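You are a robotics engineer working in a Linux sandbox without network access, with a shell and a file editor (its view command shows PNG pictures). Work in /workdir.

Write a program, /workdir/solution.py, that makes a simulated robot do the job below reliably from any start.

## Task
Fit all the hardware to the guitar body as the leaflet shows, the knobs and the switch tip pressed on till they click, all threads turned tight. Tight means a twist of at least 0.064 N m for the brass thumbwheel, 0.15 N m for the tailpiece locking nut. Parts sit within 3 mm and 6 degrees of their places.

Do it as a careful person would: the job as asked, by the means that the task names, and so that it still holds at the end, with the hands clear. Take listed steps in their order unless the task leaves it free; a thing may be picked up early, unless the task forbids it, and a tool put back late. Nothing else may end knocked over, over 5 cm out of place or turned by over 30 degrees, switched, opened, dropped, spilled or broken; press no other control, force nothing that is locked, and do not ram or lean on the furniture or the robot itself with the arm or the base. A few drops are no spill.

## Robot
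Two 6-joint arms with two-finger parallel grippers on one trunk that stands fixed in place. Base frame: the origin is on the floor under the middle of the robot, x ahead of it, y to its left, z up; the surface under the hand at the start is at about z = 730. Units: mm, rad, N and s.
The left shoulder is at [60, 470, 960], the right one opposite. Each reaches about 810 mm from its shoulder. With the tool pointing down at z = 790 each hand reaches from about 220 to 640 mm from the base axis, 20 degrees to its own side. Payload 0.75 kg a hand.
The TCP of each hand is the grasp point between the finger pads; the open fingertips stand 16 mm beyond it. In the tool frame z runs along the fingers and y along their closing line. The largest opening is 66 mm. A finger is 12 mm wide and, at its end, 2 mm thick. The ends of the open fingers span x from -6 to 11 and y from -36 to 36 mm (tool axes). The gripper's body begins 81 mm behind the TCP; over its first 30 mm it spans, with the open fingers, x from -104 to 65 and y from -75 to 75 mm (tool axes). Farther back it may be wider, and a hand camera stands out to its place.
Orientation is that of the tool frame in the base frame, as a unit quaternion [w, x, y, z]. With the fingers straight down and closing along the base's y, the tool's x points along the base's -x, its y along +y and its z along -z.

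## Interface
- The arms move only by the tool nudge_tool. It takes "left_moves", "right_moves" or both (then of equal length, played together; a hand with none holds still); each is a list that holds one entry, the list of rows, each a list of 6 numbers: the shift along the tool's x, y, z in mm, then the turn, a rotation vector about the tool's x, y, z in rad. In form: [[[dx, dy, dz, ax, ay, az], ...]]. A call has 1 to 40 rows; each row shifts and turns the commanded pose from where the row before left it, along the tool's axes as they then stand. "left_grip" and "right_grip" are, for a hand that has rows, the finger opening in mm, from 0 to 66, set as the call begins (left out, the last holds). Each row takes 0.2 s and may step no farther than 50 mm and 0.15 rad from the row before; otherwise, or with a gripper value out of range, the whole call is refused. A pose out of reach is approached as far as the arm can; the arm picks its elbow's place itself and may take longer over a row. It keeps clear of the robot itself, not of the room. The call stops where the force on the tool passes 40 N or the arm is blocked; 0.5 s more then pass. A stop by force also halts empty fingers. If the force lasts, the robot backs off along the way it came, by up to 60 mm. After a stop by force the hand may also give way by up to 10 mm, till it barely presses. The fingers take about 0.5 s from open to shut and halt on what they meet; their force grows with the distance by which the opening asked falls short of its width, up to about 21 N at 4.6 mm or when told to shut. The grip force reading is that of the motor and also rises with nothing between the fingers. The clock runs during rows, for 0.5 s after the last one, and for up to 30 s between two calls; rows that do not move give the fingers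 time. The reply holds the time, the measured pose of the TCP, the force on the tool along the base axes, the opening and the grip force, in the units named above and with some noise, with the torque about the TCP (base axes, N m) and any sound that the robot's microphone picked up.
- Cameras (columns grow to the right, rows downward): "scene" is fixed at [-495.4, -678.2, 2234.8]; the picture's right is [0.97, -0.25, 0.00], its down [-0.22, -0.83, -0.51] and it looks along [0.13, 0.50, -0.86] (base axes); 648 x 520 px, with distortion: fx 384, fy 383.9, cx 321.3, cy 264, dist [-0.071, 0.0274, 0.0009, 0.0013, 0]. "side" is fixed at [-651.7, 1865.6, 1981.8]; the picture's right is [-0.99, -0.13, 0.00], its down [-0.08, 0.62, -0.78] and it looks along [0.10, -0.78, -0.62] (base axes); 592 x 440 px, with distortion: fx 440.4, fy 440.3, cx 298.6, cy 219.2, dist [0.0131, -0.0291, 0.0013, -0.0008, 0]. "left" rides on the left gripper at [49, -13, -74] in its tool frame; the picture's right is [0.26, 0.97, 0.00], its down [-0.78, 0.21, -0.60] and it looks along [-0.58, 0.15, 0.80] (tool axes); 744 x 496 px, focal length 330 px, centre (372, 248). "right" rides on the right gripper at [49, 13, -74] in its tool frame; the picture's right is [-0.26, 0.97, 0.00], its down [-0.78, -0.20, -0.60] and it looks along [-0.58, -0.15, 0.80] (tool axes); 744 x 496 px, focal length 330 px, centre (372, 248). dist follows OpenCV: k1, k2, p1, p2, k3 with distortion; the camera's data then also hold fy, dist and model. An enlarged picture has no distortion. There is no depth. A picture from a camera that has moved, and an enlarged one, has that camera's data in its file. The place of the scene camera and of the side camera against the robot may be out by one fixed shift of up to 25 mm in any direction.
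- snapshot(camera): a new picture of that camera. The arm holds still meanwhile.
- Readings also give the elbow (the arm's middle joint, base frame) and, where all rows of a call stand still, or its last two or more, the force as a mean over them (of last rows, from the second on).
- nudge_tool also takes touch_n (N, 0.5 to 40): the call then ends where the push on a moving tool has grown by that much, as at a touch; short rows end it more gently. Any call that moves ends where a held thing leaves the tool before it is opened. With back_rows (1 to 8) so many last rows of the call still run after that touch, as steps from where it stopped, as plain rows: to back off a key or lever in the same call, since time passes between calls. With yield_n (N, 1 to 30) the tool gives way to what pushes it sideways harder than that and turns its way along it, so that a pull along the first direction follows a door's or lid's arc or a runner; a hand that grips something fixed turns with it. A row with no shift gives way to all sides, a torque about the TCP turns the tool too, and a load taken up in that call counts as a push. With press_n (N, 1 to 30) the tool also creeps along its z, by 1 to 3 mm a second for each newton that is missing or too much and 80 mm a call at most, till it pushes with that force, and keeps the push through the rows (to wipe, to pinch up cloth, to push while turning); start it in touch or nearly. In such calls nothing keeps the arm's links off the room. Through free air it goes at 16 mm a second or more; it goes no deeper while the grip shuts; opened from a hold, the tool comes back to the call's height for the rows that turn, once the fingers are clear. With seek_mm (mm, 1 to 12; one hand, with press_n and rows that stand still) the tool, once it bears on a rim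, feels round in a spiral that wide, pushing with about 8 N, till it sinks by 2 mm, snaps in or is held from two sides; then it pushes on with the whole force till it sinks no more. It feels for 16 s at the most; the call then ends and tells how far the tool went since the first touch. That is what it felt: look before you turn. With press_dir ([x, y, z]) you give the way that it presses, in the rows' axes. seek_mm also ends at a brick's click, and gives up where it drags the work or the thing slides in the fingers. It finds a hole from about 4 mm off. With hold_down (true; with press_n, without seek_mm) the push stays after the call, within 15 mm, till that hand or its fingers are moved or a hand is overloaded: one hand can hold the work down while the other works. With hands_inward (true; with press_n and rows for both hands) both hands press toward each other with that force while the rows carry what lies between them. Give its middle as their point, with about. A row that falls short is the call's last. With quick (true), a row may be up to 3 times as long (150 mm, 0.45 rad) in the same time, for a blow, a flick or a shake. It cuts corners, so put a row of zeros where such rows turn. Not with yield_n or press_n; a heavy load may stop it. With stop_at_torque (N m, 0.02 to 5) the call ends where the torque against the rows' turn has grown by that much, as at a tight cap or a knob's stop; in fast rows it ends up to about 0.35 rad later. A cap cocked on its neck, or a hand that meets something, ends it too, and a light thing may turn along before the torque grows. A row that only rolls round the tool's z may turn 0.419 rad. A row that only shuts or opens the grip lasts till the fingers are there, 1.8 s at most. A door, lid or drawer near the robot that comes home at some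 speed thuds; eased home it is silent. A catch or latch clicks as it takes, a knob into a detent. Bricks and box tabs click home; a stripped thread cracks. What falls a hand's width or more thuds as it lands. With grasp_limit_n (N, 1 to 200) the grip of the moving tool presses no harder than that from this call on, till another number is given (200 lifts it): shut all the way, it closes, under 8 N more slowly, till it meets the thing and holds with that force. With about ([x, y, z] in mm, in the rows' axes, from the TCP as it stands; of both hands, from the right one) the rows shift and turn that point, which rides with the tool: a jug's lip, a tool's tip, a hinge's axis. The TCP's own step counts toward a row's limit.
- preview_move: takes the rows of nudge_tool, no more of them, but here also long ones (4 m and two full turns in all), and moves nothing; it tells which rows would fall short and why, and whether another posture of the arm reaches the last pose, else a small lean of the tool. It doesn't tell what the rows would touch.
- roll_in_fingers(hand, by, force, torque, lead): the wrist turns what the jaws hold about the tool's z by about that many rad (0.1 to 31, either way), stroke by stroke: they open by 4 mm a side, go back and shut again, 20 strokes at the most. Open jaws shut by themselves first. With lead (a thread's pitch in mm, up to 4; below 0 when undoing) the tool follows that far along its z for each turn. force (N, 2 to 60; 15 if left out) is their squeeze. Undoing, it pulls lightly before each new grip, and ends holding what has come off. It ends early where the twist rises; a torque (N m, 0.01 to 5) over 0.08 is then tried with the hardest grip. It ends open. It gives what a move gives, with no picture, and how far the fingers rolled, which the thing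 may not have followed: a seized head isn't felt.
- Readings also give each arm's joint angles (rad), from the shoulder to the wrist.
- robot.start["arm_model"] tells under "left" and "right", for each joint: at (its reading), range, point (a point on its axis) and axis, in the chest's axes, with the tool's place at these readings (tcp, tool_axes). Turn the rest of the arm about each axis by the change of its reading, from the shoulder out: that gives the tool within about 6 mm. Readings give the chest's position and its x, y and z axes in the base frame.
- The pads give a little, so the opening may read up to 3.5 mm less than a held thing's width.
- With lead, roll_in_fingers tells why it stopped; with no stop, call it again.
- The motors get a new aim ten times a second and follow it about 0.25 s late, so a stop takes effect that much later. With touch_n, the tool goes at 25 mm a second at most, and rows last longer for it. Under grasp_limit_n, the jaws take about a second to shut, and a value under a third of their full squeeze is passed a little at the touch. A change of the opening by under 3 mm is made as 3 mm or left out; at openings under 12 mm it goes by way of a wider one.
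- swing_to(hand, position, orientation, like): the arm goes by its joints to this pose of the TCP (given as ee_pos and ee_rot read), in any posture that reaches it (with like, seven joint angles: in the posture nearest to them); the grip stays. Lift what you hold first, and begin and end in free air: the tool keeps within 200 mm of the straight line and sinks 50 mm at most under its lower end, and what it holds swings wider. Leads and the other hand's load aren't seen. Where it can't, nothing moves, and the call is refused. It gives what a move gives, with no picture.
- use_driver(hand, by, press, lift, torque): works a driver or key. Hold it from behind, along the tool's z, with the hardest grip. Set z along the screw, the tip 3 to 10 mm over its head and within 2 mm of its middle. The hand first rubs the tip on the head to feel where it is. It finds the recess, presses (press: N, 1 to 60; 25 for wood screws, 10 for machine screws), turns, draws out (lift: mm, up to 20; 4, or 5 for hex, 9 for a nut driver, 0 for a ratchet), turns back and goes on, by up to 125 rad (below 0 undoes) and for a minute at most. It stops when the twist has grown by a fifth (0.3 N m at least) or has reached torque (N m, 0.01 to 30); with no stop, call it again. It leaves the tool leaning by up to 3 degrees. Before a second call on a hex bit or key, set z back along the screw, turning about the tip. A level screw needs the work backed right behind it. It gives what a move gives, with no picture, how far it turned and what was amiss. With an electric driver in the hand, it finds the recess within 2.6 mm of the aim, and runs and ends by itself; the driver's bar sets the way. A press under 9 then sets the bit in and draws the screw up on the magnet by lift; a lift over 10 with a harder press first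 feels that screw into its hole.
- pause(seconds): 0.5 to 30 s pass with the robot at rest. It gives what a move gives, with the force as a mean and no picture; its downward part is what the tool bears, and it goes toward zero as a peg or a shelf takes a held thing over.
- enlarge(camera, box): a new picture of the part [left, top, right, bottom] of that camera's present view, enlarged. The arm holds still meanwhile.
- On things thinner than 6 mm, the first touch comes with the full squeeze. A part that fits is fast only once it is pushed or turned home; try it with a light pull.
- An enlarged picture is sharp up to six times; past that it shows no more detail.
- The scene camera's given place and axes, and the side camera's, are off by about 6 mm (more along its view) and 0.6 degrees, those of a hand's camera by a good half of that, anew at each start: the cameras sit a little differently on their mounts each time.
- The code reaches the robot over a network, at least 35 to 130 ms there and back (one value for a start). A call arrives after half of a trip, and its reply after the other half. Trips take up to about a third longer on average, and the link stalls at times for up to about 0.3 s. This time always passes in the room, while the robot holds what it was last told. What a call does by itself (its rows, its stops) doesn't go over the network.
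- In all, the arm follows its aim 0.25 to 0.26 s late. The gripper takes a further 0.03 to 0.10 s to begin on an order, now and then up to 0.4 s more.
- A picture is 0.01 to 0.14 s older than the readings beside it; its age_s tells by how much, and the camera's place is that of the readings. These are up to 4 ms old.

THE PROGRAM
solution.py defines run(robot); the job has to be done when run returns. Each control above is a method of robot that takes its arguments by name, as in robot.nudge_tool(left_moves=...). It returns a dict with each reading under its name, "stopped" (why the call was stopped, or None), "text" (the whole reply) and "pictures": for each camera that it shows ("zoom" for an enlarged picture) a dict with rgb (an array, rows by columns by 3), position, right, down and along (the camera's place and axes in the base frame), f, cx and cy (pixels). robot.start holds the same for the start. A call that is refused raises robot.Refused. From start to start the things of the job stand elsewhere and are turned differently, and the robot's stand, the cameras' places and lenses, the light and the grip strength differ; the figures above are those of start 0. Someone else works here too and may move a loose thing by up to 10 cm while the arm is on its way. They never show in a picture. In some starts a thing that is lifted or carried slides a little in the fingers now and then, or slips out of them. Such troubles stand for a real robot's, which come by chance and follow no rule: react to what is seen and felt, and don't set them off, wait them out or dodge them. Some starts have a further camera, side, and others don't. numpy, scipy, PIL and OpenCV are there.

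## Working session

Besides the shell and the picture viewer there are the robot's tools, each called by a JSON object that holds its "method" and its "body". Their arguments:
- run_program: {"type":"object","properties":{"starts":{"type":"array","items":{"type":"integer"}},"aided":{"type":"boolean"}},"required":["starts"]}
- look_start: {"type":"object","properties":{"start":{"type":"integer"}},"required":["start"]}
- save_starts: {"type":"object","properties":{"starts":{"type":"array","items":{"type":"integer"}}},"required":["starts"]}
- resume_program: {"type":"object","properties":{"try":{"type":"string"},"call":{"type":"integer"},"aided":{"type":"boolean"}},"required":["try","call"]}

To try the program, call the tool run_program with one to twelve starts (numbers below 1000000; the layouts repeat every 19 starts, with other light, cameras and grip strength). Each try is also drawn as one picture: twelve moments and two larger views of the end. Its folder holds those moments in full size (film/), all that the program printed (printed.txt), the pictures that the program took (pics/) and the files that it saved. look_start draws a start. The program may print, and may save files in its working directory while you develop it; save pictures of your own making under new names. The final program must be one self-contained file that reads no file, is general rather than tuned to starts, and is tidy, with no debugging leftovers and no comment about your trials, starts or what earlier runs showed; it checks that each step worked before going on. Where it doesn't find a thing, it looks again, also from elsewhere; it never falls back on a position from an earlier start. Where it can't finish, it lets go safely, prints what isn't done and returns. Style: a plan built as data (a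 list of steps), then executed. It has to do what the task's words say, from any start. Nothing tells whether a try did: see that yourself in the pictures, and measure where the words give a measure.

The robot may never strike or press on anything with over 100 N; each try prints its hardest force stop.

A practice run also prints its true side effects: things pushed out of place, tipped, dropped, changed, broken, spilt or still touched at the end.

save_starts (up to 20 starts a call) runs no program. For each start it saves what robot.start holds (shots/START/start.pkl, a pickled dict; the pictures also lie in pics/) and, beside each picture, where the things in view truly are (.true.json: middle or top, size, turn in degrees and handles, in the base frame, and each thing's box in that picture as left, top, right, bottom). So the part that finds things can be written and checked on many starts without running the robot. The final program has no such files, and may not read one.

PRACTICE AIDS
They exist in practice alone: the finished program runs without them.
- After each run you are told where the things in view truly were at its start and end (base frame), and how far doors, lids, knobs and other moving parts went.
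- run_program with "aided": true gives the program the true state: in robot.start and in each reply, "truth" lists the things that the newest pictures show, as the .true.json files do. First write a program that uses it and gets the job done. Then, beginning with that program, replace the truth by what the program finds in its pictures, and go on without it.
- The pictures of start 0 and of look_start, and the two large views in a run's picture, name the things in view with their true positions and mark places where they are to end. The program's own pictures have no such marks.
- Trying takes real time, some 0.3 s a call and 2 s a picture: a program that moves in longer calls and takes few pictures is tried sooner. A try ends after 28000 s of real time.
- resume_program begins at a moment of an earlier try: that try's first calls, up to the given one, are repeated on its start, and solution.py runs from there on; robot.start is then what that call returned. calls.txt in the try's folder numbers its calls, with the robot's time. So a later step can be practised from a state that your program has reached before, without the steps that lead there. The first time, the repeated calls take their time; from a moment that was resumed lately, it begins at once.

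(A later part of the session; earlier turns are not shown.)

```bash
cd /workdir; ls runs | tail -15; for s in 247 252 264 255; do echo "=== $s"; grep -v "  look" runs/033_start$s/detail.txt | cut -c1-220 | tail -32; done
```

```text
032_start1010
032_start1012
032_start1013
032_start1014
032_start1017
032_start1020
032_start1024
033_start247
033_start249
033_start250
033_start252
033_start253
033_start255
033_start260
033_start264
=== 247
  File "solution.py", line 2216, in g
    if after: after(r, b, *a, **k)
              ~~~~~^^^^^^^^^^^^^^^
TypeError: _me() got an unexpected keyword argument 'leeway'

[199 308s] STEP white knob at (-92, 32)
[202 309s] RECOVER Traceback (most recent call last):
  File "solution.py", line 1984, in fit
    getattr(self, step.fasten)(step, part)
    ~~~~~~~~~~~~~~~~~~~~~~~~~~^^^^^^^^^^^^
  File "solution.py", line 2061, in click
    if self.measure(step, part, leeway=2.5) and any(arm.clicks for arm in self.arms):
       ~~~~~~~~~~~~^^^^^^^^^^^^^^^^^^^^^^^^
  File "solution.py", line 2216, in g
    if after: after(r, b, *a, **k)
              ~~~~~^^^^^^^^^^^^^^^
TypeError: _me() got an unexpected keyword argument 'leeway'

[203 310s] STEP white knob at (-92, 32)
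[206 310s] RECOVER Traceback (most recent call last):
  File "solution.py", line 1984, in fit
    getattr(self, step.fasten)(step, part)
    ~~~~~~~~~~~~~~~~~~~~~~~~~~^^^^^^^^^^^^
  File "solution.py", line 2061, in click
    if self.measure(step, part, leeway=2.5) and any(arm.clicks for arm in self.arms):
       ~~~~~~~~~~~~^^^^^^^^^^^^^^^^^^^^^^^^
  File "solution.py", line 2216, in g
    if after: after(r, b, *a, **k)
              ~~~~~^^^^^^^^^^^^^^^
TypeError: _me() got an unexpected keyword argument 'leeway'

[207 311s] SKIPPED white knob at (-92, 32)
=== 252
  File "solution.py", line 2216, in g
    if after: after(r, b, *a, **k)
              ~~~~~^^^^^^^^^^^^^^^
TypeError: _me() got an unexpected keyword argument 'leeway'

[229 401s] STEP white knob at (-92, 32)
[232 402s] RECOVER Traceback (most recent call last):
  File "solution.py", line 1984, in fit
    getattr(self, step.fasten)(step, part)
    ~~~~~~~~~~~~~~~~~~~~~~~~~~^^^^^^^^^^^^
  File "solution.py", line 2061, in click
    if self.measure(step, part, leeway=2.5) and any(arm.clicks for arm in self.arms):
       ~~~~~~~~~~~~^^^^^^^^^^^^^^^^^^^^^^^^
  File "solution.py", line 2216, in g
    if after: after(r, b, *a, **k)
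              ~~~~~^^^^^^^^^^^^^^^
TypeError: _me() got an unexpected keyword argument 'leeway'

[233 403s] STEP white knob at (-92, 32)
[236 404s] RECOVER Traceback (most recent call last):
  File "solution.py", line 1984, in fit
    getattr(self, step.fasten)(step, part)
    ~~~~~~~~~~~~~~~~~~~~~~~~~~^^^^^^^^^^^^
  File "solution.py", line 2061, in click
    if self.measure(step, part, leeway=2.5) and any(arm.clicks for arm in self.arms):
       ~~~~~~~~~~~~^^^^^^^^^^^^^^^^^^^^^^^^
  File "solution.py", line 2216, in g
    if after: after(r, b, *a, **k)
              ~~~~~^^^^^^^^^^^^^^^
TypeError: _me() got an unexpected keyword argument 'leeway'

[237 405s] SKIPPED white knob at (-92, 32)
=== 264
  File "solution.py", line 2216, in g
    if after: after(r, b, *a, **k)
              ~~~~~^^^^^^^^^^^^^^^
TypeError: _me() got an unexpected keyword argument 'leeway'

[201 322s] STEP white knob at (-92, 32)
[204 323s] RECOVER Traceback (most recent call last):
  File "solution.py", line 1984, in fit
    getattr(self, step.fasten)(step, part)
    ~~~~~~~~~~~~~~~~~~~~~~~~~~^^^^^^^^^^^^
  File "solution.py", line 2061, in click
    if self.measure(step, part, leeway=2.5) and any(arm.clicks for arm in self.arms):
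       ~~~~~~~~~~~~^^^^^^^^^^^^^^^^^^^^^^^^
  File "solution.py", line 2216, in g
    if after: after(r, b, *a, **k)
              ~~~~~^^^^^^^^^^^^^^^
TypeError: _me() got an unexpected keyword argument 'leeway'

[205 324s] STEP white knob at (-92, 32)
[208 324s] RECOVER Traceback (most recent call last):
  File "solution.py", line 1984, in fit
    getattr(self, step.fasten)(step, part)
    ~~~~~~~~~~~~~~~~~~~~~~~~~~^^^^^^^^^^^^
  File "solution.py", line 2061, in click
    if self.measure(step, part, leeway=2.5) and any(arm.clicks for arm in self.arms):
       ~~~~~~~~~~~~^^^^^^^^^^^^^^^^^^^^^^^^
  File "solution.py", line 2216, in g
    if after: after(r, b, *a, **k)
              ~~~~~^^^^^^^^^^^^^^^
TypeError: _me() got an unexpected keyword argument 'leeway'

[209 325s] SKIPPED white knob at (-92, 32)
=== 255
  File "solution.py", line 2216, in g
    if after: after(r, b, *a, **k)
              ~~~~~^^^^^^^^^^^^^^^
TypeError: _me() got an unexpected keyword argument 'leeway'

[266 432s] STEP white knob at (-92, 32)
[269 433s] RECOVER Traceback (most recent call last):
  File "solution.py", line 1984, in fit
    getattr(self, step.fasten)(step, part)
    ~~~~~~~~~~~~~~~~~~~~~~~~~~^^^^^^^^^^^^
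  File "solution.py", line 2061, in click
    if self.measure(step, part, leeway=2.5) and any(arm.clicks for arm in self.arms):
       ~~~~~~~~~~~~^^^^^^^^^^^^^^^^^^^^^^^^
  File "solution.py", line 2216, in g
    if after: after(r, b, *a, **k)
              ~~~~~^^^^^^^^^^^^^^^
TypeError: _me() got an unexpected keyword argument 'leeway'

[270 434s] STEP white knob at (-92, 32)
[273 435s] RECOVER Traceback (most recent call last):
  File "solution.py", line 1984, in fit
    getattr(self, step.fasten)(step, part)
    ~~~~~~~~~~~~~~~~~~~~~~~~~~^^^^^^^^^^^^
  File "solution.py", line 2061, in click
    if self.measure(step, part, leeway=2.5) and any(arm.clicks for arm in self.arms):
       ~~~~~~~~~~~~^^^^^^^^^^^^^^^^^^^^^^^^
  File "solution.py", line 2216, in g
    if after: after(r, b, *a, **k)
              ~~~~~^^^^^^^^^^^^^^^
TypeError: _me() got an unexpected keyword argument 'leeway'

[274 436s] SKIPPED white knob at (-92, 32)
```

```bash
cd /workdir; cat src/d_arm.py src/j_handle.py
```

```text
# ----------------------------------------------------------------------------
# One arm: its kinematics, what its readings are off by, and how its soft joints are led.
# ----------------------------------------------------------------------------
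JOINTS = [0, 1, 3, 4, 5, 6]
DOWN = np.diag([-1.0, 1.0, -1.0])
LEAST_BEND = 0.36                                           # of the elbow; straighter is out of reach
FRICTION = np.array([5.3, 5, 5, 1.5, 1.2, 4.3]) * 1e-3      # how far an aim must lead an unloaded joint
LEAST_STEP = np.array([1.5, 1.5, 1.5, 0, 0, 1.5]) * 1e-3
DROOP = np.array([0, 40, 29, 150, 45, 0]) * 1e-6            # for each mm of the hand's lever
STIFFNESS = np.array([43, 265, 227, 10.4, 37, 10.4]) * 1e3  # N mm / rad
JOLT = np.array([0.35, 0.35, 0.0012])                       # how far a grip or a push may slide the guitar
WRIST_FRICTION = 0.085                                      # N m
LOCAL_ERROR = np.array([0.9, 0.9, 0.7, 0.004, 0.004, 0.004])
# The robot keeps these balls about its hand off the plate that it stands on, and off its waists.
BALLS = np.array([(-4, 0, -19, 73), (-2, 39, -84, 72), (-2, -39, -84, 72), (-97, 0, -119, 50), (0, 0, -200, 77)])
PLATE_FRONT, PLATE_TOP, WAIST_RADIUS, WAIST_TOP = 147, 820, 72, 891


def about_axis(k, a):
    """Rotation matrices about the k-th axis."""
    a = np.asarray(a, float)
    R = np.zeros(a.shape + (3, 3))
    i, j = (k + 1) % 3, (k + 2) % 3
    R[..., k, k] = 1
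    R[..., i, i] = R[..., j, j] = np.cos(a)
    R[..., j, i] = np.sin(a)
    R[..., i, j] = -np.sin(a)
    return R


def pointing(azimuth, tilt):
    """Tool axes for fingers that lean from straight down toward an azimuth, closing level."""
    return about_axis(2, azimuth) @ about_axis(1, -np.asarray(tilt, float)) @ DOWN


def frame_of(picture):
    axes = np.array([picture["right"], picture["down"], picture["along"]]).T
    return pose(picture["position"], Rotation.from_matrix(axes).as_matrix())


class Chain:
    """Waist, shoulder, elbow and a ball wrist, with all angles counted right-handed."""

    def __init__(self, model, chest):
        point = np.array(model["point"])[JOINTS] + chest
        mirror = np.sign(model["axis"][0][2])
        self.sign = np.array([mirror, 1, 1, mirror, 1, mirror])
        self.start = np.array(model["at"])[JOINTS] * self.sign
        self.limits = np.sort(np.array(model["range"])[JOINTS] * self.sign[:, None], axis=1)
        self.shoulder = point[1]
        upper = (point[2] - point[1]) @ about_axis(2, self.start[0])
        self.upper, self.crook = norm(upper), np.arctan2(upper[0], upper[2]) - self.start[1]
        self.fore, self.hand = norm(point[4] - point[2]), norm(np.array(model["tcp"]) + chest - point[4])
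        self.keep_off = 12.0

    def links(self, q):
        """For one set of joint angles or many: the tool's pose, and each joint's axis and a point on it."""
        q = np.moveaxis(q, -1, 0)
        waist = about_axis(2, q[0])
        fore = waist @ about_axis(1, q[1] + q[2])
        rolled = fore @ about_axis(2, q[3])
        R = rolled @ about_axis(1, q[4]) @ about_axis(2, q[5])
        elbow = self.shoulder + self.upper * (waist @ about_axis(1, q[1] + self.crook))[..., 2]
        wrist = elbow + self.fore * fore[..., 2]
        axes = [EZ, waist[..., 1], waist[..., 1], fore[..., 2], rolled[..., 1], R[..., 2]]
        return poses_of(wrist + self.hand * R[..., 2], R), axes, [self.shoulder] * 2 + [elbow] + [wrist] * 3

    def forward(self, q):
        return self.links(q)[0]

    def jacobian(self, q, point=(0, 0, 0)):
        """How a point, given in the tool's frame, shifts and turns with each joint."""
        T, axes, points = self.links(q)
        return np.hstack([cross(axes, apply(T, point) - points), axes]).T

    def wrist_for(self, T):
        return T[..., :3, 3] - self.hand * T[..., :3, 2] - self.shoulder

    def inverse(self, T):
        """Joint angles for one pose or many; the elbow is straight where they are too far."""
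        R, wrist = T[..., :3, :3], self.wrist_for(T)
        a, b = self.upper, self.fore
        bend = np.arccos(np.clip(((wrist ** 2).sum(-1) - a * a - b * b) / (2 * a * b), -1, 1))
        waist = np.arctan2(wrist[..., 1], wrist[..., 0])
        lean = (np.arctan2(np.hypot(wrist[..., 0], wrist[..., 1]), wrist[..., 2])
                - np.arctan2(b * np.sin(bend), a + b * np.cos(bend)))
        M = np.swapaxes(about_axis(2, waist) @ about_axis(1, lean + bend), -1, -2) @ R
        return np.stack([waist, lean - self.crook, bend + self.crook, np.arctan2(M[..., 1, 2], M[..., 0, 2]),
                         np.arccos(np.clip(M[..., 2, 2], -1, 1)), np.arctan2(M[..., 2, 1], -M[..., 2, 0])], -1)

    def room(self, q):
        """How far, in rad or 100 mm, joint angles are from a limit, a stretched posture or the robot itself."""
        inside = np.minimum(q - self.limits[:, 0], self.limits[:, 1] - q).min(-1) - 0.05
        x, y, z = np.moveaxis(carried(self.forward(q), BALLS[:, :3]), -1, 0)
        aside = np.hypot(x - self.shoulder[0], y - self.shoulder[1]) - WAIST_RADIUS
        clear = np.minimum(np.hypot(short_of(PLATE_FRONT, x), short_of(PLATE_TOP, z)),
                           np.hypot(short_of(0, aside), short_of(WAIST_TOP, z))) - BALLS[:, 3]
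        return np.minimum.reduce([inside, q[..., 2] - self.crook - LEAST_BEND, q[..., 4] - 0.3,
                                  1.5 - abs(q[..., 3]), (clear.min(-1) - self.keep_off) / 100])


class Arm:
    def __init__(self, robot, side):
        self.robot, self.side = robot, side
        self.chain = Chain(robot.start["arm_model"][side], np.array(robot.start["chest position"]).round(-1))
        self.q = self.chain.start.copy()                # as read
        self.aim = self.q.copy()                        # as commanded
        self.command = self.chain.forward(self.aim)
        self.slack = np.zeros((2, 6))                   # learnt: more lead, going back and forth
        self.opening = robot.start[side + "_gripper_width"]
        self.force, self.torque, self.heard = np.zeros(3), np.zeros(3), ""
        self.held, self.awake, self.clicks = None, False, 0
        self.mount = inverse(self.chain.forward(self.q)) @ frame_of(robot.start["pictures"][side])
        self.given_mount = self.mount
        # The error of the readings: joint offsets, the base's place against the board, an offset
        # of the tool, a remainder that holds only near where it was seen, and the guitar's slide.
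        self.error = np.zeros(24)
        self.error[6:9] = -450, 0, -739
        self.cov = np.diag(np.r_[0.06, 0.015, 0.015, [0.05] * 3, 100, 100, 12,
                                 [0.8] * 3, [0.004] * 3, LOCAL_ERROR, JOLT] ** 2)
        self.seen_at = self.q
        self.on_guitar = True       # whether poses count from the guitar or from the board

    # -- Where the tool truly is

    def slide(self, error):
        x, y, yaw = error[21:] * self.on_guitar
        return pose((x, y, 0), about_axis(2, yaw))

    def jolt(self, times=1):
        """Allows for the guitar having slid on its board."""
        self.cov[21:, 21:] += times * np.diag(JOLT ** 2)

    def tool_at(self, q, error=None):
        e = self.error if error is None else error
        T = self.chain.forward(q + e[:6]) @ pose(e[9:12], rot(e[12:15]))
        return self.slide(e) @ pose(T[:3, 3] + e[6:9] + e[15:18], rot(e[18:21]) @ T[:3, :3])

    @property
    def tool(self):
        return self.tool_at(self.q)

    def as_read(self, T):
        """Where the arm's own kinematics have the tool when it truly is at pose T."""
        e, T = self.error, inverse(self.slide(self.error)) @ np.array(T)
        T[..., :3, 3] -= e[6:9] + e[15:18]
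        T[..., :3, :3] = rot(-e[18:21]) @ T[..., :3, :3]
        return T @ inverse(pose(e[9:12], rot(e[12:15])))

    def joints_for(self, T):
        return self.chain.inverse(self.as_read(T)) - self.error[:6]

    def room(self, T):
        return self.chain.room(self.joints_for(T))

    def doubt(self):
        """Ages the remainder. Gives how the tool's pose hangs on the error, and its covariance."""
        keep, fresh = np.ones(24), np.zeros(24)
        keep[15:21], fresh[15:21] = 0.985 * np.exp(-norm(self.q - self.seen_at) / 0.8), LOCAL_ERROR
        self.error, self.seen_at = self.error * keep, self.q
        self.cov = self.cov * np.outer(keep, keep) + np.diag((1 - keep ** 2) * fresh ** 2)
        T = self.tool
        H = np.array([gap(T, self.tool_at(self.q, self.error + 1e-5 * e)) for e in np.eye(24)]).T / 1e-5
        return H, H @ self.cov @ H.T

    def correct(self, H, prior, T, posterior):
        """Takes in that the tool was seen at pose T."""
        gain = self.cov @ H.T @ np.linalg.inv(prior)
        for _ in range(3):
            self.error = self.error + gain @ gap(self.tool, T)
        self.cov = self.cov - gain @ (prior - posterior) @ gain.T

    # -- Calls to the robot

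    def read(self, reply):
        """Takes a reply's readings. Joints, elbow and tool together give finer angles than each."""
        value = {k[len(self.side) + 1:]: np.array(v) for k, v in reply.items() if k.startswith(self.side + "_")}
        q = value["joint angles"][JOINTS] * self.chain.sign
        T, axes, points = self.chain.links(q)
        measured = pose(value["ee_pos"], Rotation.from_quat(np.roll(value["ee_rot"], -1)).as_matrix())
        elbow = cross(axes, points[2] - np.array(points)).T * (np.arange(6) < 2)
        noise = np.r_[[4e-4] * 6, [0.08] * 3, [8e-4] * 3, [0.08] * 3]
        A = np.vstack([np.eye(6), self.chain.jacobian(q), elbow]) / noise[:, None]
        b = np.r_[np.zeros(6), gap(T, measured), value["elbow"] - points[2]] / noise
        self.q = q + np.linalg.lstsq(A, b, rcond=None)[0]
        self.opening = float(value["gripper_width"])
        self.force = value.get("mean force", value["contact_force"])
        self.torque = value["wrist_torque"]
        self.heard = reply["text"]
        self.clicks += any(sound in reply["text"].partition("heard")[2] for sound in ("snap", "click"))
        return reply

    def rows_for(self, aims):
        """Rows that lead through these aims. What rounding leaves out of one row goes into the next."""
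        rows = []
        for aim in aims:
            goal = self.chain.forward(aim)
            step = gap(self.command, goal)
            count = int(max(norm(step[:3]) / 49, norm(step[3:]) / 0.148)) + 1
            for left in range(count, 0, -1):
                local = inverse(self.command) @ blend(self.command, goal, 1 / left)
                row = np.r_[local[:3, 3].round(1), rotvec(local[:3, :3]).round(4)]
                row *= norm(step[:3]) > 0.09 or norm(step[3:]) > 1e-4
                self.command = self.command @ pose(row[:3], rot(row[3:]))
                rows.append(row.tolist())
        return rows

    def call(self, control, **arguments):
        try:
            return getattr(self.robot, control)(**arguments)
        except self.robot.Refused as refusal:
            raise Trouble(f"{control} was refused: {refusal}") from None

    def send(self, aims, grip=None):
        """Plays these aims as rows."""
        rows = self.rows_for(aims)
        options = {} if grip is None else {self.side + "_grip": float(np.clip(grip, 0, 66))}
        try:
            for first in range(0, len(rows), 40):
                reply = self.read(self.call("nudge_tool", **{self.side + "_moves": [rows[first:first + 40]]}, **options))
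                if reply["stopped"]:
                    raise Trouble(f"the {self.side} arm was stopped: {reply['stopped']}")
                if "out of reach" in reply["text"]:
                    self.chain.keep_off += 6 * ("body" in reply["text"])
                    raise Trouble(f"the {self.side} arm fell short")
        except Trouble:
            self.stand()
            raise
        self.aim = np.array(aims[-1])

    def swing(self, q):
        """Goes to these joint angles by an absolute command, so that the aim is known."""
        T = self.chain.forward(q)
        like = np.insert(q * self.chain.sign, 2, 0.0)
        self.read(self.call("swing_to", hand=self.side, position=T[:3, 3].tolist(), like=like.tolist(),
                            orientation=np.roll(Rotation.from_matrix(T[:3, :3]).as_quat(), 1).tolist()))
        self.aim, self.command = np.array(q), T

    def holding(self, q, way=0):
        """The aim that brings joints to these angles the given way, or holds them there at ease."""
        droop = DROOP * self.chain.jacobian(q, (0, 0, -130))[2]
        lead = FRICTION + 0.38 * abs(droop) + np.diff(self.slack, axis=0)[0] / 2
        return q + droop + self.slack.mean(0) + way * lead

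    def stand(self):
        """Takes up again after a stop, which leaves the aim unknown."""
        self.aim, self.command = self.q, self.chain.forward(self.q)
        with suppress(Trouble):
            self.swing(self.holding(self.q))

    def ease(self, grip=None):
        """Stops pushing."""
        self.send([self.holding(self.q)], grip)

    def grip(self, opening):
        self.send([self.aim], opening)

    # -- Moves

    def follow(self, path, grip=None, learn=0.2):
        """Leads the joints through these angles, each by what its friction takes."""
        aims, last, way = [], self.q, np.zeros(6)
        for q in path:
            moves = abs(q - last) > np.where(np.sign(q - last) == way, 0, LEAST_STEP)
            way, last = np.where(moves, np.sign(q - last), way), np.where(moves, q, last)
            aims.append(self.holding(last, way))
        self.send(aims + aims[-1:], grip)
        steady = np.clip(self.q[2] - self.chain.crook - 0.2, 0.2, 0.8)      # a stretched arm scatters more
        lesson = learn * steady * np.clip(last - self.q, -0.01, 0.01) * np.array([way < 0, way > 0])
        self.slack = np.clip(self.slack + lesson, -0.007, 0.007)

    def line(self, T, step=12.0, about=(0, 0, 0)):
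        """Joint angles along a straight way from here to pose T, easing out at its end."""
        pivot = pose(about)
        start, goal = self.tool @ pivot, T @ pivot
        way = gap(start, goal)
        count = int(np.ceil(1.5 * max(norm(way[:3]) / step, norm(way[3:]) / 0.13, 0.1)))
        shares = np.arange(1, count + 1) / count
        shares = 1.5 * shares - 0.5 * shares ** 3
        path = self.joints_for([blend(start, goal, s) @ inverse(pivot) for s in shares])
        if self.chain.room(path).min() < -0.2 or abs(np.diff(np.vstack([self.q, path]), axis=0)).max() > 1.0:
            raise Trouble(f"the {self.side} arm can't reach there")
        # The wrist makes up for waist and elbow moves that are too small to be made well.
        idle = (abs(path - self.q).max(0) < 0.004) & np.array([1, 0, 1, 0, 0, 0], bool)
        J = self.chain.jacobian(self.q, about)[[0, 1, 2, 5]]
        path[:, ~idle] += (path - self.q)[:, idle] @ (np.linalg.pinv(J[:, ~idle]) @ J[:, idle]).T
        path[:, idle] = self.q[idle]
        return path

    def move(self, T, step=12.0, about=(0, 0, 0), **how):
        self.follow(self.line(T, step, about), **how)

    def press(self, forces, about, over=None):
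        """Pushes down through a point of the tool with these forces in turn, till something clicks.

        Each push draws the point back over its place, so that a part that gives way goes straight."""
        R = self.tool[:3, :3]
        over = apply(self.tool, about)[:2] if over is None else over
        for force in forces:
            point = apply(self.tool, about)
            goal = point + np.r_[np.clip(over - point[:2], -3, 3), -0.7]
            q = self.joints_for(pose(goal - R @ about, R))
            bend = -force * self.chain.jacobian(self.q + self.error[:6], about)[2] / STIFFNESS
            aim = self.holding(q, np.tanh((q - self.q) / 0.001)) + bend
            self.send([(self.aim + aim) / 2, aim, aim])
            if self.clicks or norm(over - apply(self.tool, about)[:2]) > 4:
                return

    @property
    def twist(self):
        """The torque about the upright with which a thing in the fingers resists being screwed down."""
        axis = self.tool[:3, 2]
        return (self.torque @ axis + WRIST_FRICTION) / axis[2]

    # -- Pictures

    def view(self, box=None, f=None):
        """A picture of the hand's camera, posed in the work frame, with the fingers masked."""
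        if box is None:
            picture = self.call("snapshot", camera=self.side)["pictures"][self.side]
        else:
            picture = self.call("enlarge", camera=self.side, box=box)["pictures"]["zoom"]
        view = View(picture, self.mount, min(f / picture["f"], 1.0) if f else 1.0)
        view.hidden = view.mask(finger_solids(self.opening), view.f / 130)
        view.T = self.tool @ self.mount
        return view

    def calibrate_mount(self, picture):
        """Finds how the camera sits on the hand from where it sees the open fingers. Tells how well it fits."""
        view, E, fits = View(picture, self.given_mount), finger_edges(self.opening), []
        for nearer in (0, -4, 4, -8, 8, -12, 12):
            guess = pose(view.T[:3, 2] * nearer)
            shift, _ = best_shift(view, moved(E, guess), 36)
            guess = shifted(guess, view.T[:3, :3] @ np.r_[shift, 0] * 100 / view.f)
            fits.append(fit_edges([view], E, guess, [5] * 3 + [0.004] * 3, (10, 5, 3, 2, 2), mean=np.eye(4), noise=0.5))
        fit = max(fits, key=lambda f: f.support)
        self.mount = view.T = inverse(fit.T) @ self.given_mount
        view.hidden = view.mask(finger_solids(66), 18)
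        self.open_view = view
        return fit.support


# ----------------------------------------------------------------------------
# Taking parts up, and putting them down, on or in.
# ----------------------------------------------------------------------------
PAD = np.array([PAD_X, 0, FINGER_END])
PECKS = [np.zeros(3)] * 4 + [r * heading(np.array(a * np.pi / 3)) for r in (1.3, 2.4) for a in (0, 3, 1, 4, 2, 5)]


def reach(arm, T, about=PAD, within=(1.6, 0.8), grip=None):
    """Moves to pose T, and goes again while the readings show it off sideways or in height."""
    for leeway in (1, 1, 1.3, 1.7, 2.2, 3, 3):
        arm.move(T, 5, about, grip=grip)
        miss = apply(arm.tool, about) - apply(T, about)
        if norm(miss[:2]) < within[0] * leeway ** 0.5 and abs(miss[2]) < within[1] * leeway:
            break
    return miss


def descend(arm, T, up=EZ):
    """Brings the open fingers down round a part to pose T, in steps, so as not to bear on anything."""
    height = (apply(arm.tool, PAD) - apply(T, PAD)) @ up
    for h in np.linspace(height, 3, int(max(height + 3, 0) / 9) + 1)[1:]:
        arm.move(shifted(T, h * up), 6, PAD, learn=0.1)
        if (apply(arm.tool, PAD) - apply(T, PAD)) @ up > h + 5 and reach(arm, shifted(T, h * up), within=(2, 2))[2] > 5:
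            raise Trouble("the fingers meet something on their way down")
    if reach(arm, T)[2] > 3.5:
        raise Trouble("the fingers don't get down")


def hover(arm, T, height, grip=None):
    T = shifted(T, height * EZ)
    travel(arm, T, grip)
    arm.move(drawn_in(arm, T))


def zoom_on(arm, bench, part):
    look(arm, bench)
    return close_up(arm, apply(inverse(arm.tool) @ part.T, part.kind.corners))


def grips(arm, kind):
    return -3.6 < arm.opening - kind.width < 3


def holds_on(arm):
    return arm.held is not None and grips(arm, arm.held.kind)


def pick(route, bench, part):
    """Takes a part up as planned. Tells False if it lies so differently that a new plan is needed."""
    arm, kind = route.arm, part.kind
    hover(arm, backed_off(route.tool), 0, grip=66)
    zoom = zoom_on(arm, bench, part)
    seen = fit_part([zoom], kind, slid([zoom], kind, part.T, 6)[0], bench.heights(part, loose=False), (10, 6, 4, 3, 2))
    if seen.merit < 0.3 or is_false([zoom], seen):
        raise Lost(f"the {kind.name} isn't at {part.middle.round()}")
    shift = seen.middle - part.middle
    turn = turn_onto(part.T[:3, 2], seen.T[:3, 2]) if kind.round else gap(part.T, seen.T)[3:]
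    T = shifted(turned(route.tool, turn, part.middle), shift)
    part.T = seen.T
    if kind in CAPS and not part.oriented and orient([zoom], part) and part.T is not seen.T:
        return False
    if norm(shift) > 6 or norm(turn) > 0.2 or np.isinf(route.space.costs(arm, T)):
        return False
    up = unit(EZ - T[2, 1] * T[:3, 1])
    reach(arm, shifted(T, (kind.height + 6) * up), within=(2.5, 4), grip=route.space.opening(T))
    descend(arm, T, up)
    arm.grip(0)
    if not grips(arm, kind):
        raise Lost(f"the fingers shut on {arm.opening} mm, not on the {kind.name}")
    bench.parts.remove(part)
    part.T = squared(kind, inverse(arm.tool) @ part.T, EY)
    part.T[1, 3] -= part.middle[1]
    arm.held, part.origin = part, arm.tool @ part.T
    arm.move(drawn_in(arm, shifted(arm.tool, 22 * up)), 5)
    check_hold(arm)
    return True


def check_hold(arm):
    """Sees how the held part lies between the fingers."""
    part, kind = arm.held, arm.held.kind
    if not grips(arm, kind):
        raise Trouble(f"the {kind.name} has left the fingers")
    zoom = close_up(arm, apply(part.T, kind.corners))
    zoom.T = arm.mount
    askew = 0.015 + norm(part.T[1, [0, 2]])
    spread, about = [2, 0.7, 2, askew, 0.08, askew], part.middle
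    fits = [fit_edges([zoom], kind.edges, part.T, spread, (5, 3, 2), about=about)]
    for slide, pitch in [(0 * EZ, 0)] + list(product((0 * EZ, 4 * EZ, 4 * EX, -4 * EX), (-0.2, 0, 0.2))):
        T = shifted(turned(part.T, pitch * EY, PAD - 3 * EZ), slide)
        fits.append(fit_edges([zoom], kind.edges, T, spread, (16, 10, 6, 4, 3, 2), about=apply(T, kind.middle)))
        if max(fits[0].support, fits[1].support) > 0.7:
            break
    fit = max(fits, key=lambda f: f.support - 0.015 * norm(apply(f.T, kind.middle) - about)
              - 0.4 * norm(f.T[:3, 2] - part.T[:3, 2]))
    if fit.support > 0.35:
        part.T = squared(kind, fit.T, EY)
    return zoom, fit


def held_at(arm):
    return arm.tool @ arm.held.T


def bring(arm, T, step, learn=0.2):
    """Moves the held part to pose T."""
    arm.move(T @ inverse(arm.held.T), step, arm.held.T[:3, 3], learn=learn)


def at_height(T, z):
    return shifted(T, (z - T[2, 3]) * EZ)


def lower(arm, T, beyond):
    """Lowers the held part toward pose T and a little beyond, till it bears on something."""
    goal = held_at(arm)[2, 3]
    while goal > T[2, 3] - beyond and held_at(arm)[2, 3] - goal < 3:
        goal = max(goal - 4, T[2, 3] - beyond)
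        bring(arm, at_height(T, goal), 2, learn=0)


def let_go(arm, bench):
    part, arm.held = arm.held, None
    part.T = arm.tool @ part.T
    bench.parts.append(part)
    arm.ease()
    arm.grip(Space(bench, part).opening(arm.tool))
    arm.move(drawn_in(arm, shifted(arm.tool, HOVER * EZ)), 6)


def set_down(arm, bench, T):
    part = arm.held
    hover(arm, T @ inverse(part.T), 14)
    look(arm, bench)
    check_hold(arm)
    bring(arm, shifted(T, 4 * EZ), 4)
    lower(arm, T, 2)
    let_go(arm, bench)
    part.T = shifted(T, (part.middle - apply(T, part.kind.middle)) * (1, 1, 0))


def insert(arm, bench, T, entry, push):
    """Pecks with the held part at the height where it meets its place, till it slips on or in.

    A part that fits tightly gets a push with each peck."""
    part, mouth, drop = arm.held, at_height(T, entry), entry - T[2, 3]
    sunk = entry - min(1.2, drop - 1.3)
    hover(arm, mouth @ inverse(part.T), 10)
    for k, aside in enumerate(PECKS):
        if k % 2 == 0:
            look(arm, bench)
            check_hold(arm)
        bring(arm, shifted(mouth, aside + 3 * EZ), 4)
        bring(arm, shifted(mouth, aside - 3.2 * EZ), 2, learn=0)
        if push:
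            arm.press(push * np.array([0.6, 0.8, 0.9, 1]), part.middle, (T[:3, 3] + aside)[:2])
        if arm.clicks:
            return
        if held_at(arm)[2, 3] < sunk:
            if not push:
                bring(arm, shifted(mouth, -4 * EZ), 2, learn=0)
            check_hold(arm)
            underside = apply(held_at(arm), part.kind.points)
            if underside[:, 2].max() < sunk + 0.2 - push / 8 and norm((underside.mean(0) - T[:3, 3])[:2]) < drop:
                return
        bring(arm, shifted(mouth, 8 * EZ), 6, learn=0.1)
    raise Trouble(f"the {part.kind.name} doesn't go into its place")


class Screwing:
    """One hand's strokes that turn a part down its thread till it is tight."""
    RESISTS = 0.095     # N m; a twist that stands out from the reading's noise

    def __init__(self, arms, bench, step, part):
        space, self.arms = Space(bench, part), arms
        self.arm, self.poses = stroke(arms, space, part, (0,) if part.kind is WHEEL else (2, 4.8))
        self.wide = min(space.opening(T) for T in self.poses)
        self.bench, self.step, self.z, self.notch = bench, step, step.loose, 0
        self.idle = [0.0] * 8       # the twists that are read while the part turns freely

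    def at(self, notch, above=-0.5):
        return shifted(self.poses[notch], max(self.z + above - self.step.seat, 0) * EZ)

    def gauge(self):
        """Looks how high the part stands. Gives the notches by which it can still be turned."""
        step, view = self.step, look(self.arm, self.bench)
        fits = [fit_edges([view], step.kind.edges, pose((*step.place, z)), [0.3, 0.3, 3, 0.01, 0.01, 0.01], (6, 4, 3, 2))
                for z in np.r_[self.z, np.linspace(step.seat, step.loose, 4)]]
        fit = max(fits, key=lambda f: f.support + 0.03 * (f is fits[0]))
        self.dev = view, fit
        if view.located and fit.support < 0.25:
            raise Lost(f"the {step} isn't to be seen there")
        if view.located and fit.support > 0.45:
            self.z = max(fit.T[2, 3], step.seat)
        return (self.z - step.seat) / step.pitch * FULL_TURN

    def take_hold(self):
        descend(self.arm, self.at(0))
        self.arm.grip(0)
        for arm in self.arms:
            arm.jolt()
        if not grips(self.arm, self.step.kind):
            raise Trouble(f"the fingers shut on {self.arm.opening} mm, not on the {self.step}")

    def turn(self, notches):
        path = []
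        while len(path) < notches and self.notch < len(self.poses) - 1:
            self.notch += 1
            self.z = max(self.z - self.step.pitch / FULL_TURN, self.step.seat)
            path.append(self.at(self.notch))
        self.arm.follow(self.arm.joints_for(path), learn=0)

    def turn_back(self, lift):
        """Opens, and goes back to the stroke's beginning at this height above it. Gives the stroke's length."""
        notches, self.notch = self.notch, 0
        self.arm.ease(grip=self.wide)
        path = [self.at(notches, above) for above in np.linspace(1, lift, int(lift / 4) + 2)]
        self.arm.follow(self.arm.joints_for(path + [self.at(k, lift) for k in range(notches)[::-1]]), learn=0)
        return notches

    def run_down(self):
        """Long strokes, up to most of a turn from the seat. Gives the notches that are left."""
        for _ in range(9):
            left = self.gauge()
            notches = int(min(left - 0.7 * FULL_TURN, 2 * FULL_TURN))
            if notches < 0.4 * FULL_TURN:
                return left
            while notches > 3:
                self.take_hold()
                self.turn(notches)
                self.idle.append(self.arm.twist)
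                notches -= self.turn_back(1.5)
        raise Trouble(f"the {self.step} doesn't screw down")

    def wring(self):
        """One short stroke, which ends soon after the part resists. Gives the highest twist."""
        self.take_hold()
        twists = [0.0, 0.0]
        while self.notch < min(12, len(self.poses) - 1) and twists[-2] < self.RESISTS:
            self.turn(2)
            twists.append(self.arm.twist - np.mean(self.idle))
        self.devtwists = twists
        return max(twists)

    def work(self):
        """Tells whether the part has resisted the twist asked for, again and again."""
        hover(self.arm, self.at(0), 14, grip=self.wide)
        left, proof = self.run_down() + 0.25 * FULL_TURN, 0.0
        while True:
            twist = self.wring()
            proof = proof + min(twist / (1.35 * self.step.twist), 1) ** 2 if twist > self.RESISTS else proof / 2
            left -= self.notch
            if left < (0 if proof >= 4 else -1.5 * FULL_TURN):
                break
            self.turn_back(self.step.kind.height + 2)
            look(self.arm, self.bench)
        self.arm.ease(grip=self.wide)
        self.arm.move(drawn_in(self.arm, self.at(self.notch, 16)), 6)
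        if self.gauge() > 1.8 * FULL_TURN:
            raise Trouble(f"the {self.step} stops short of its seat")
        return proof >= 4
```

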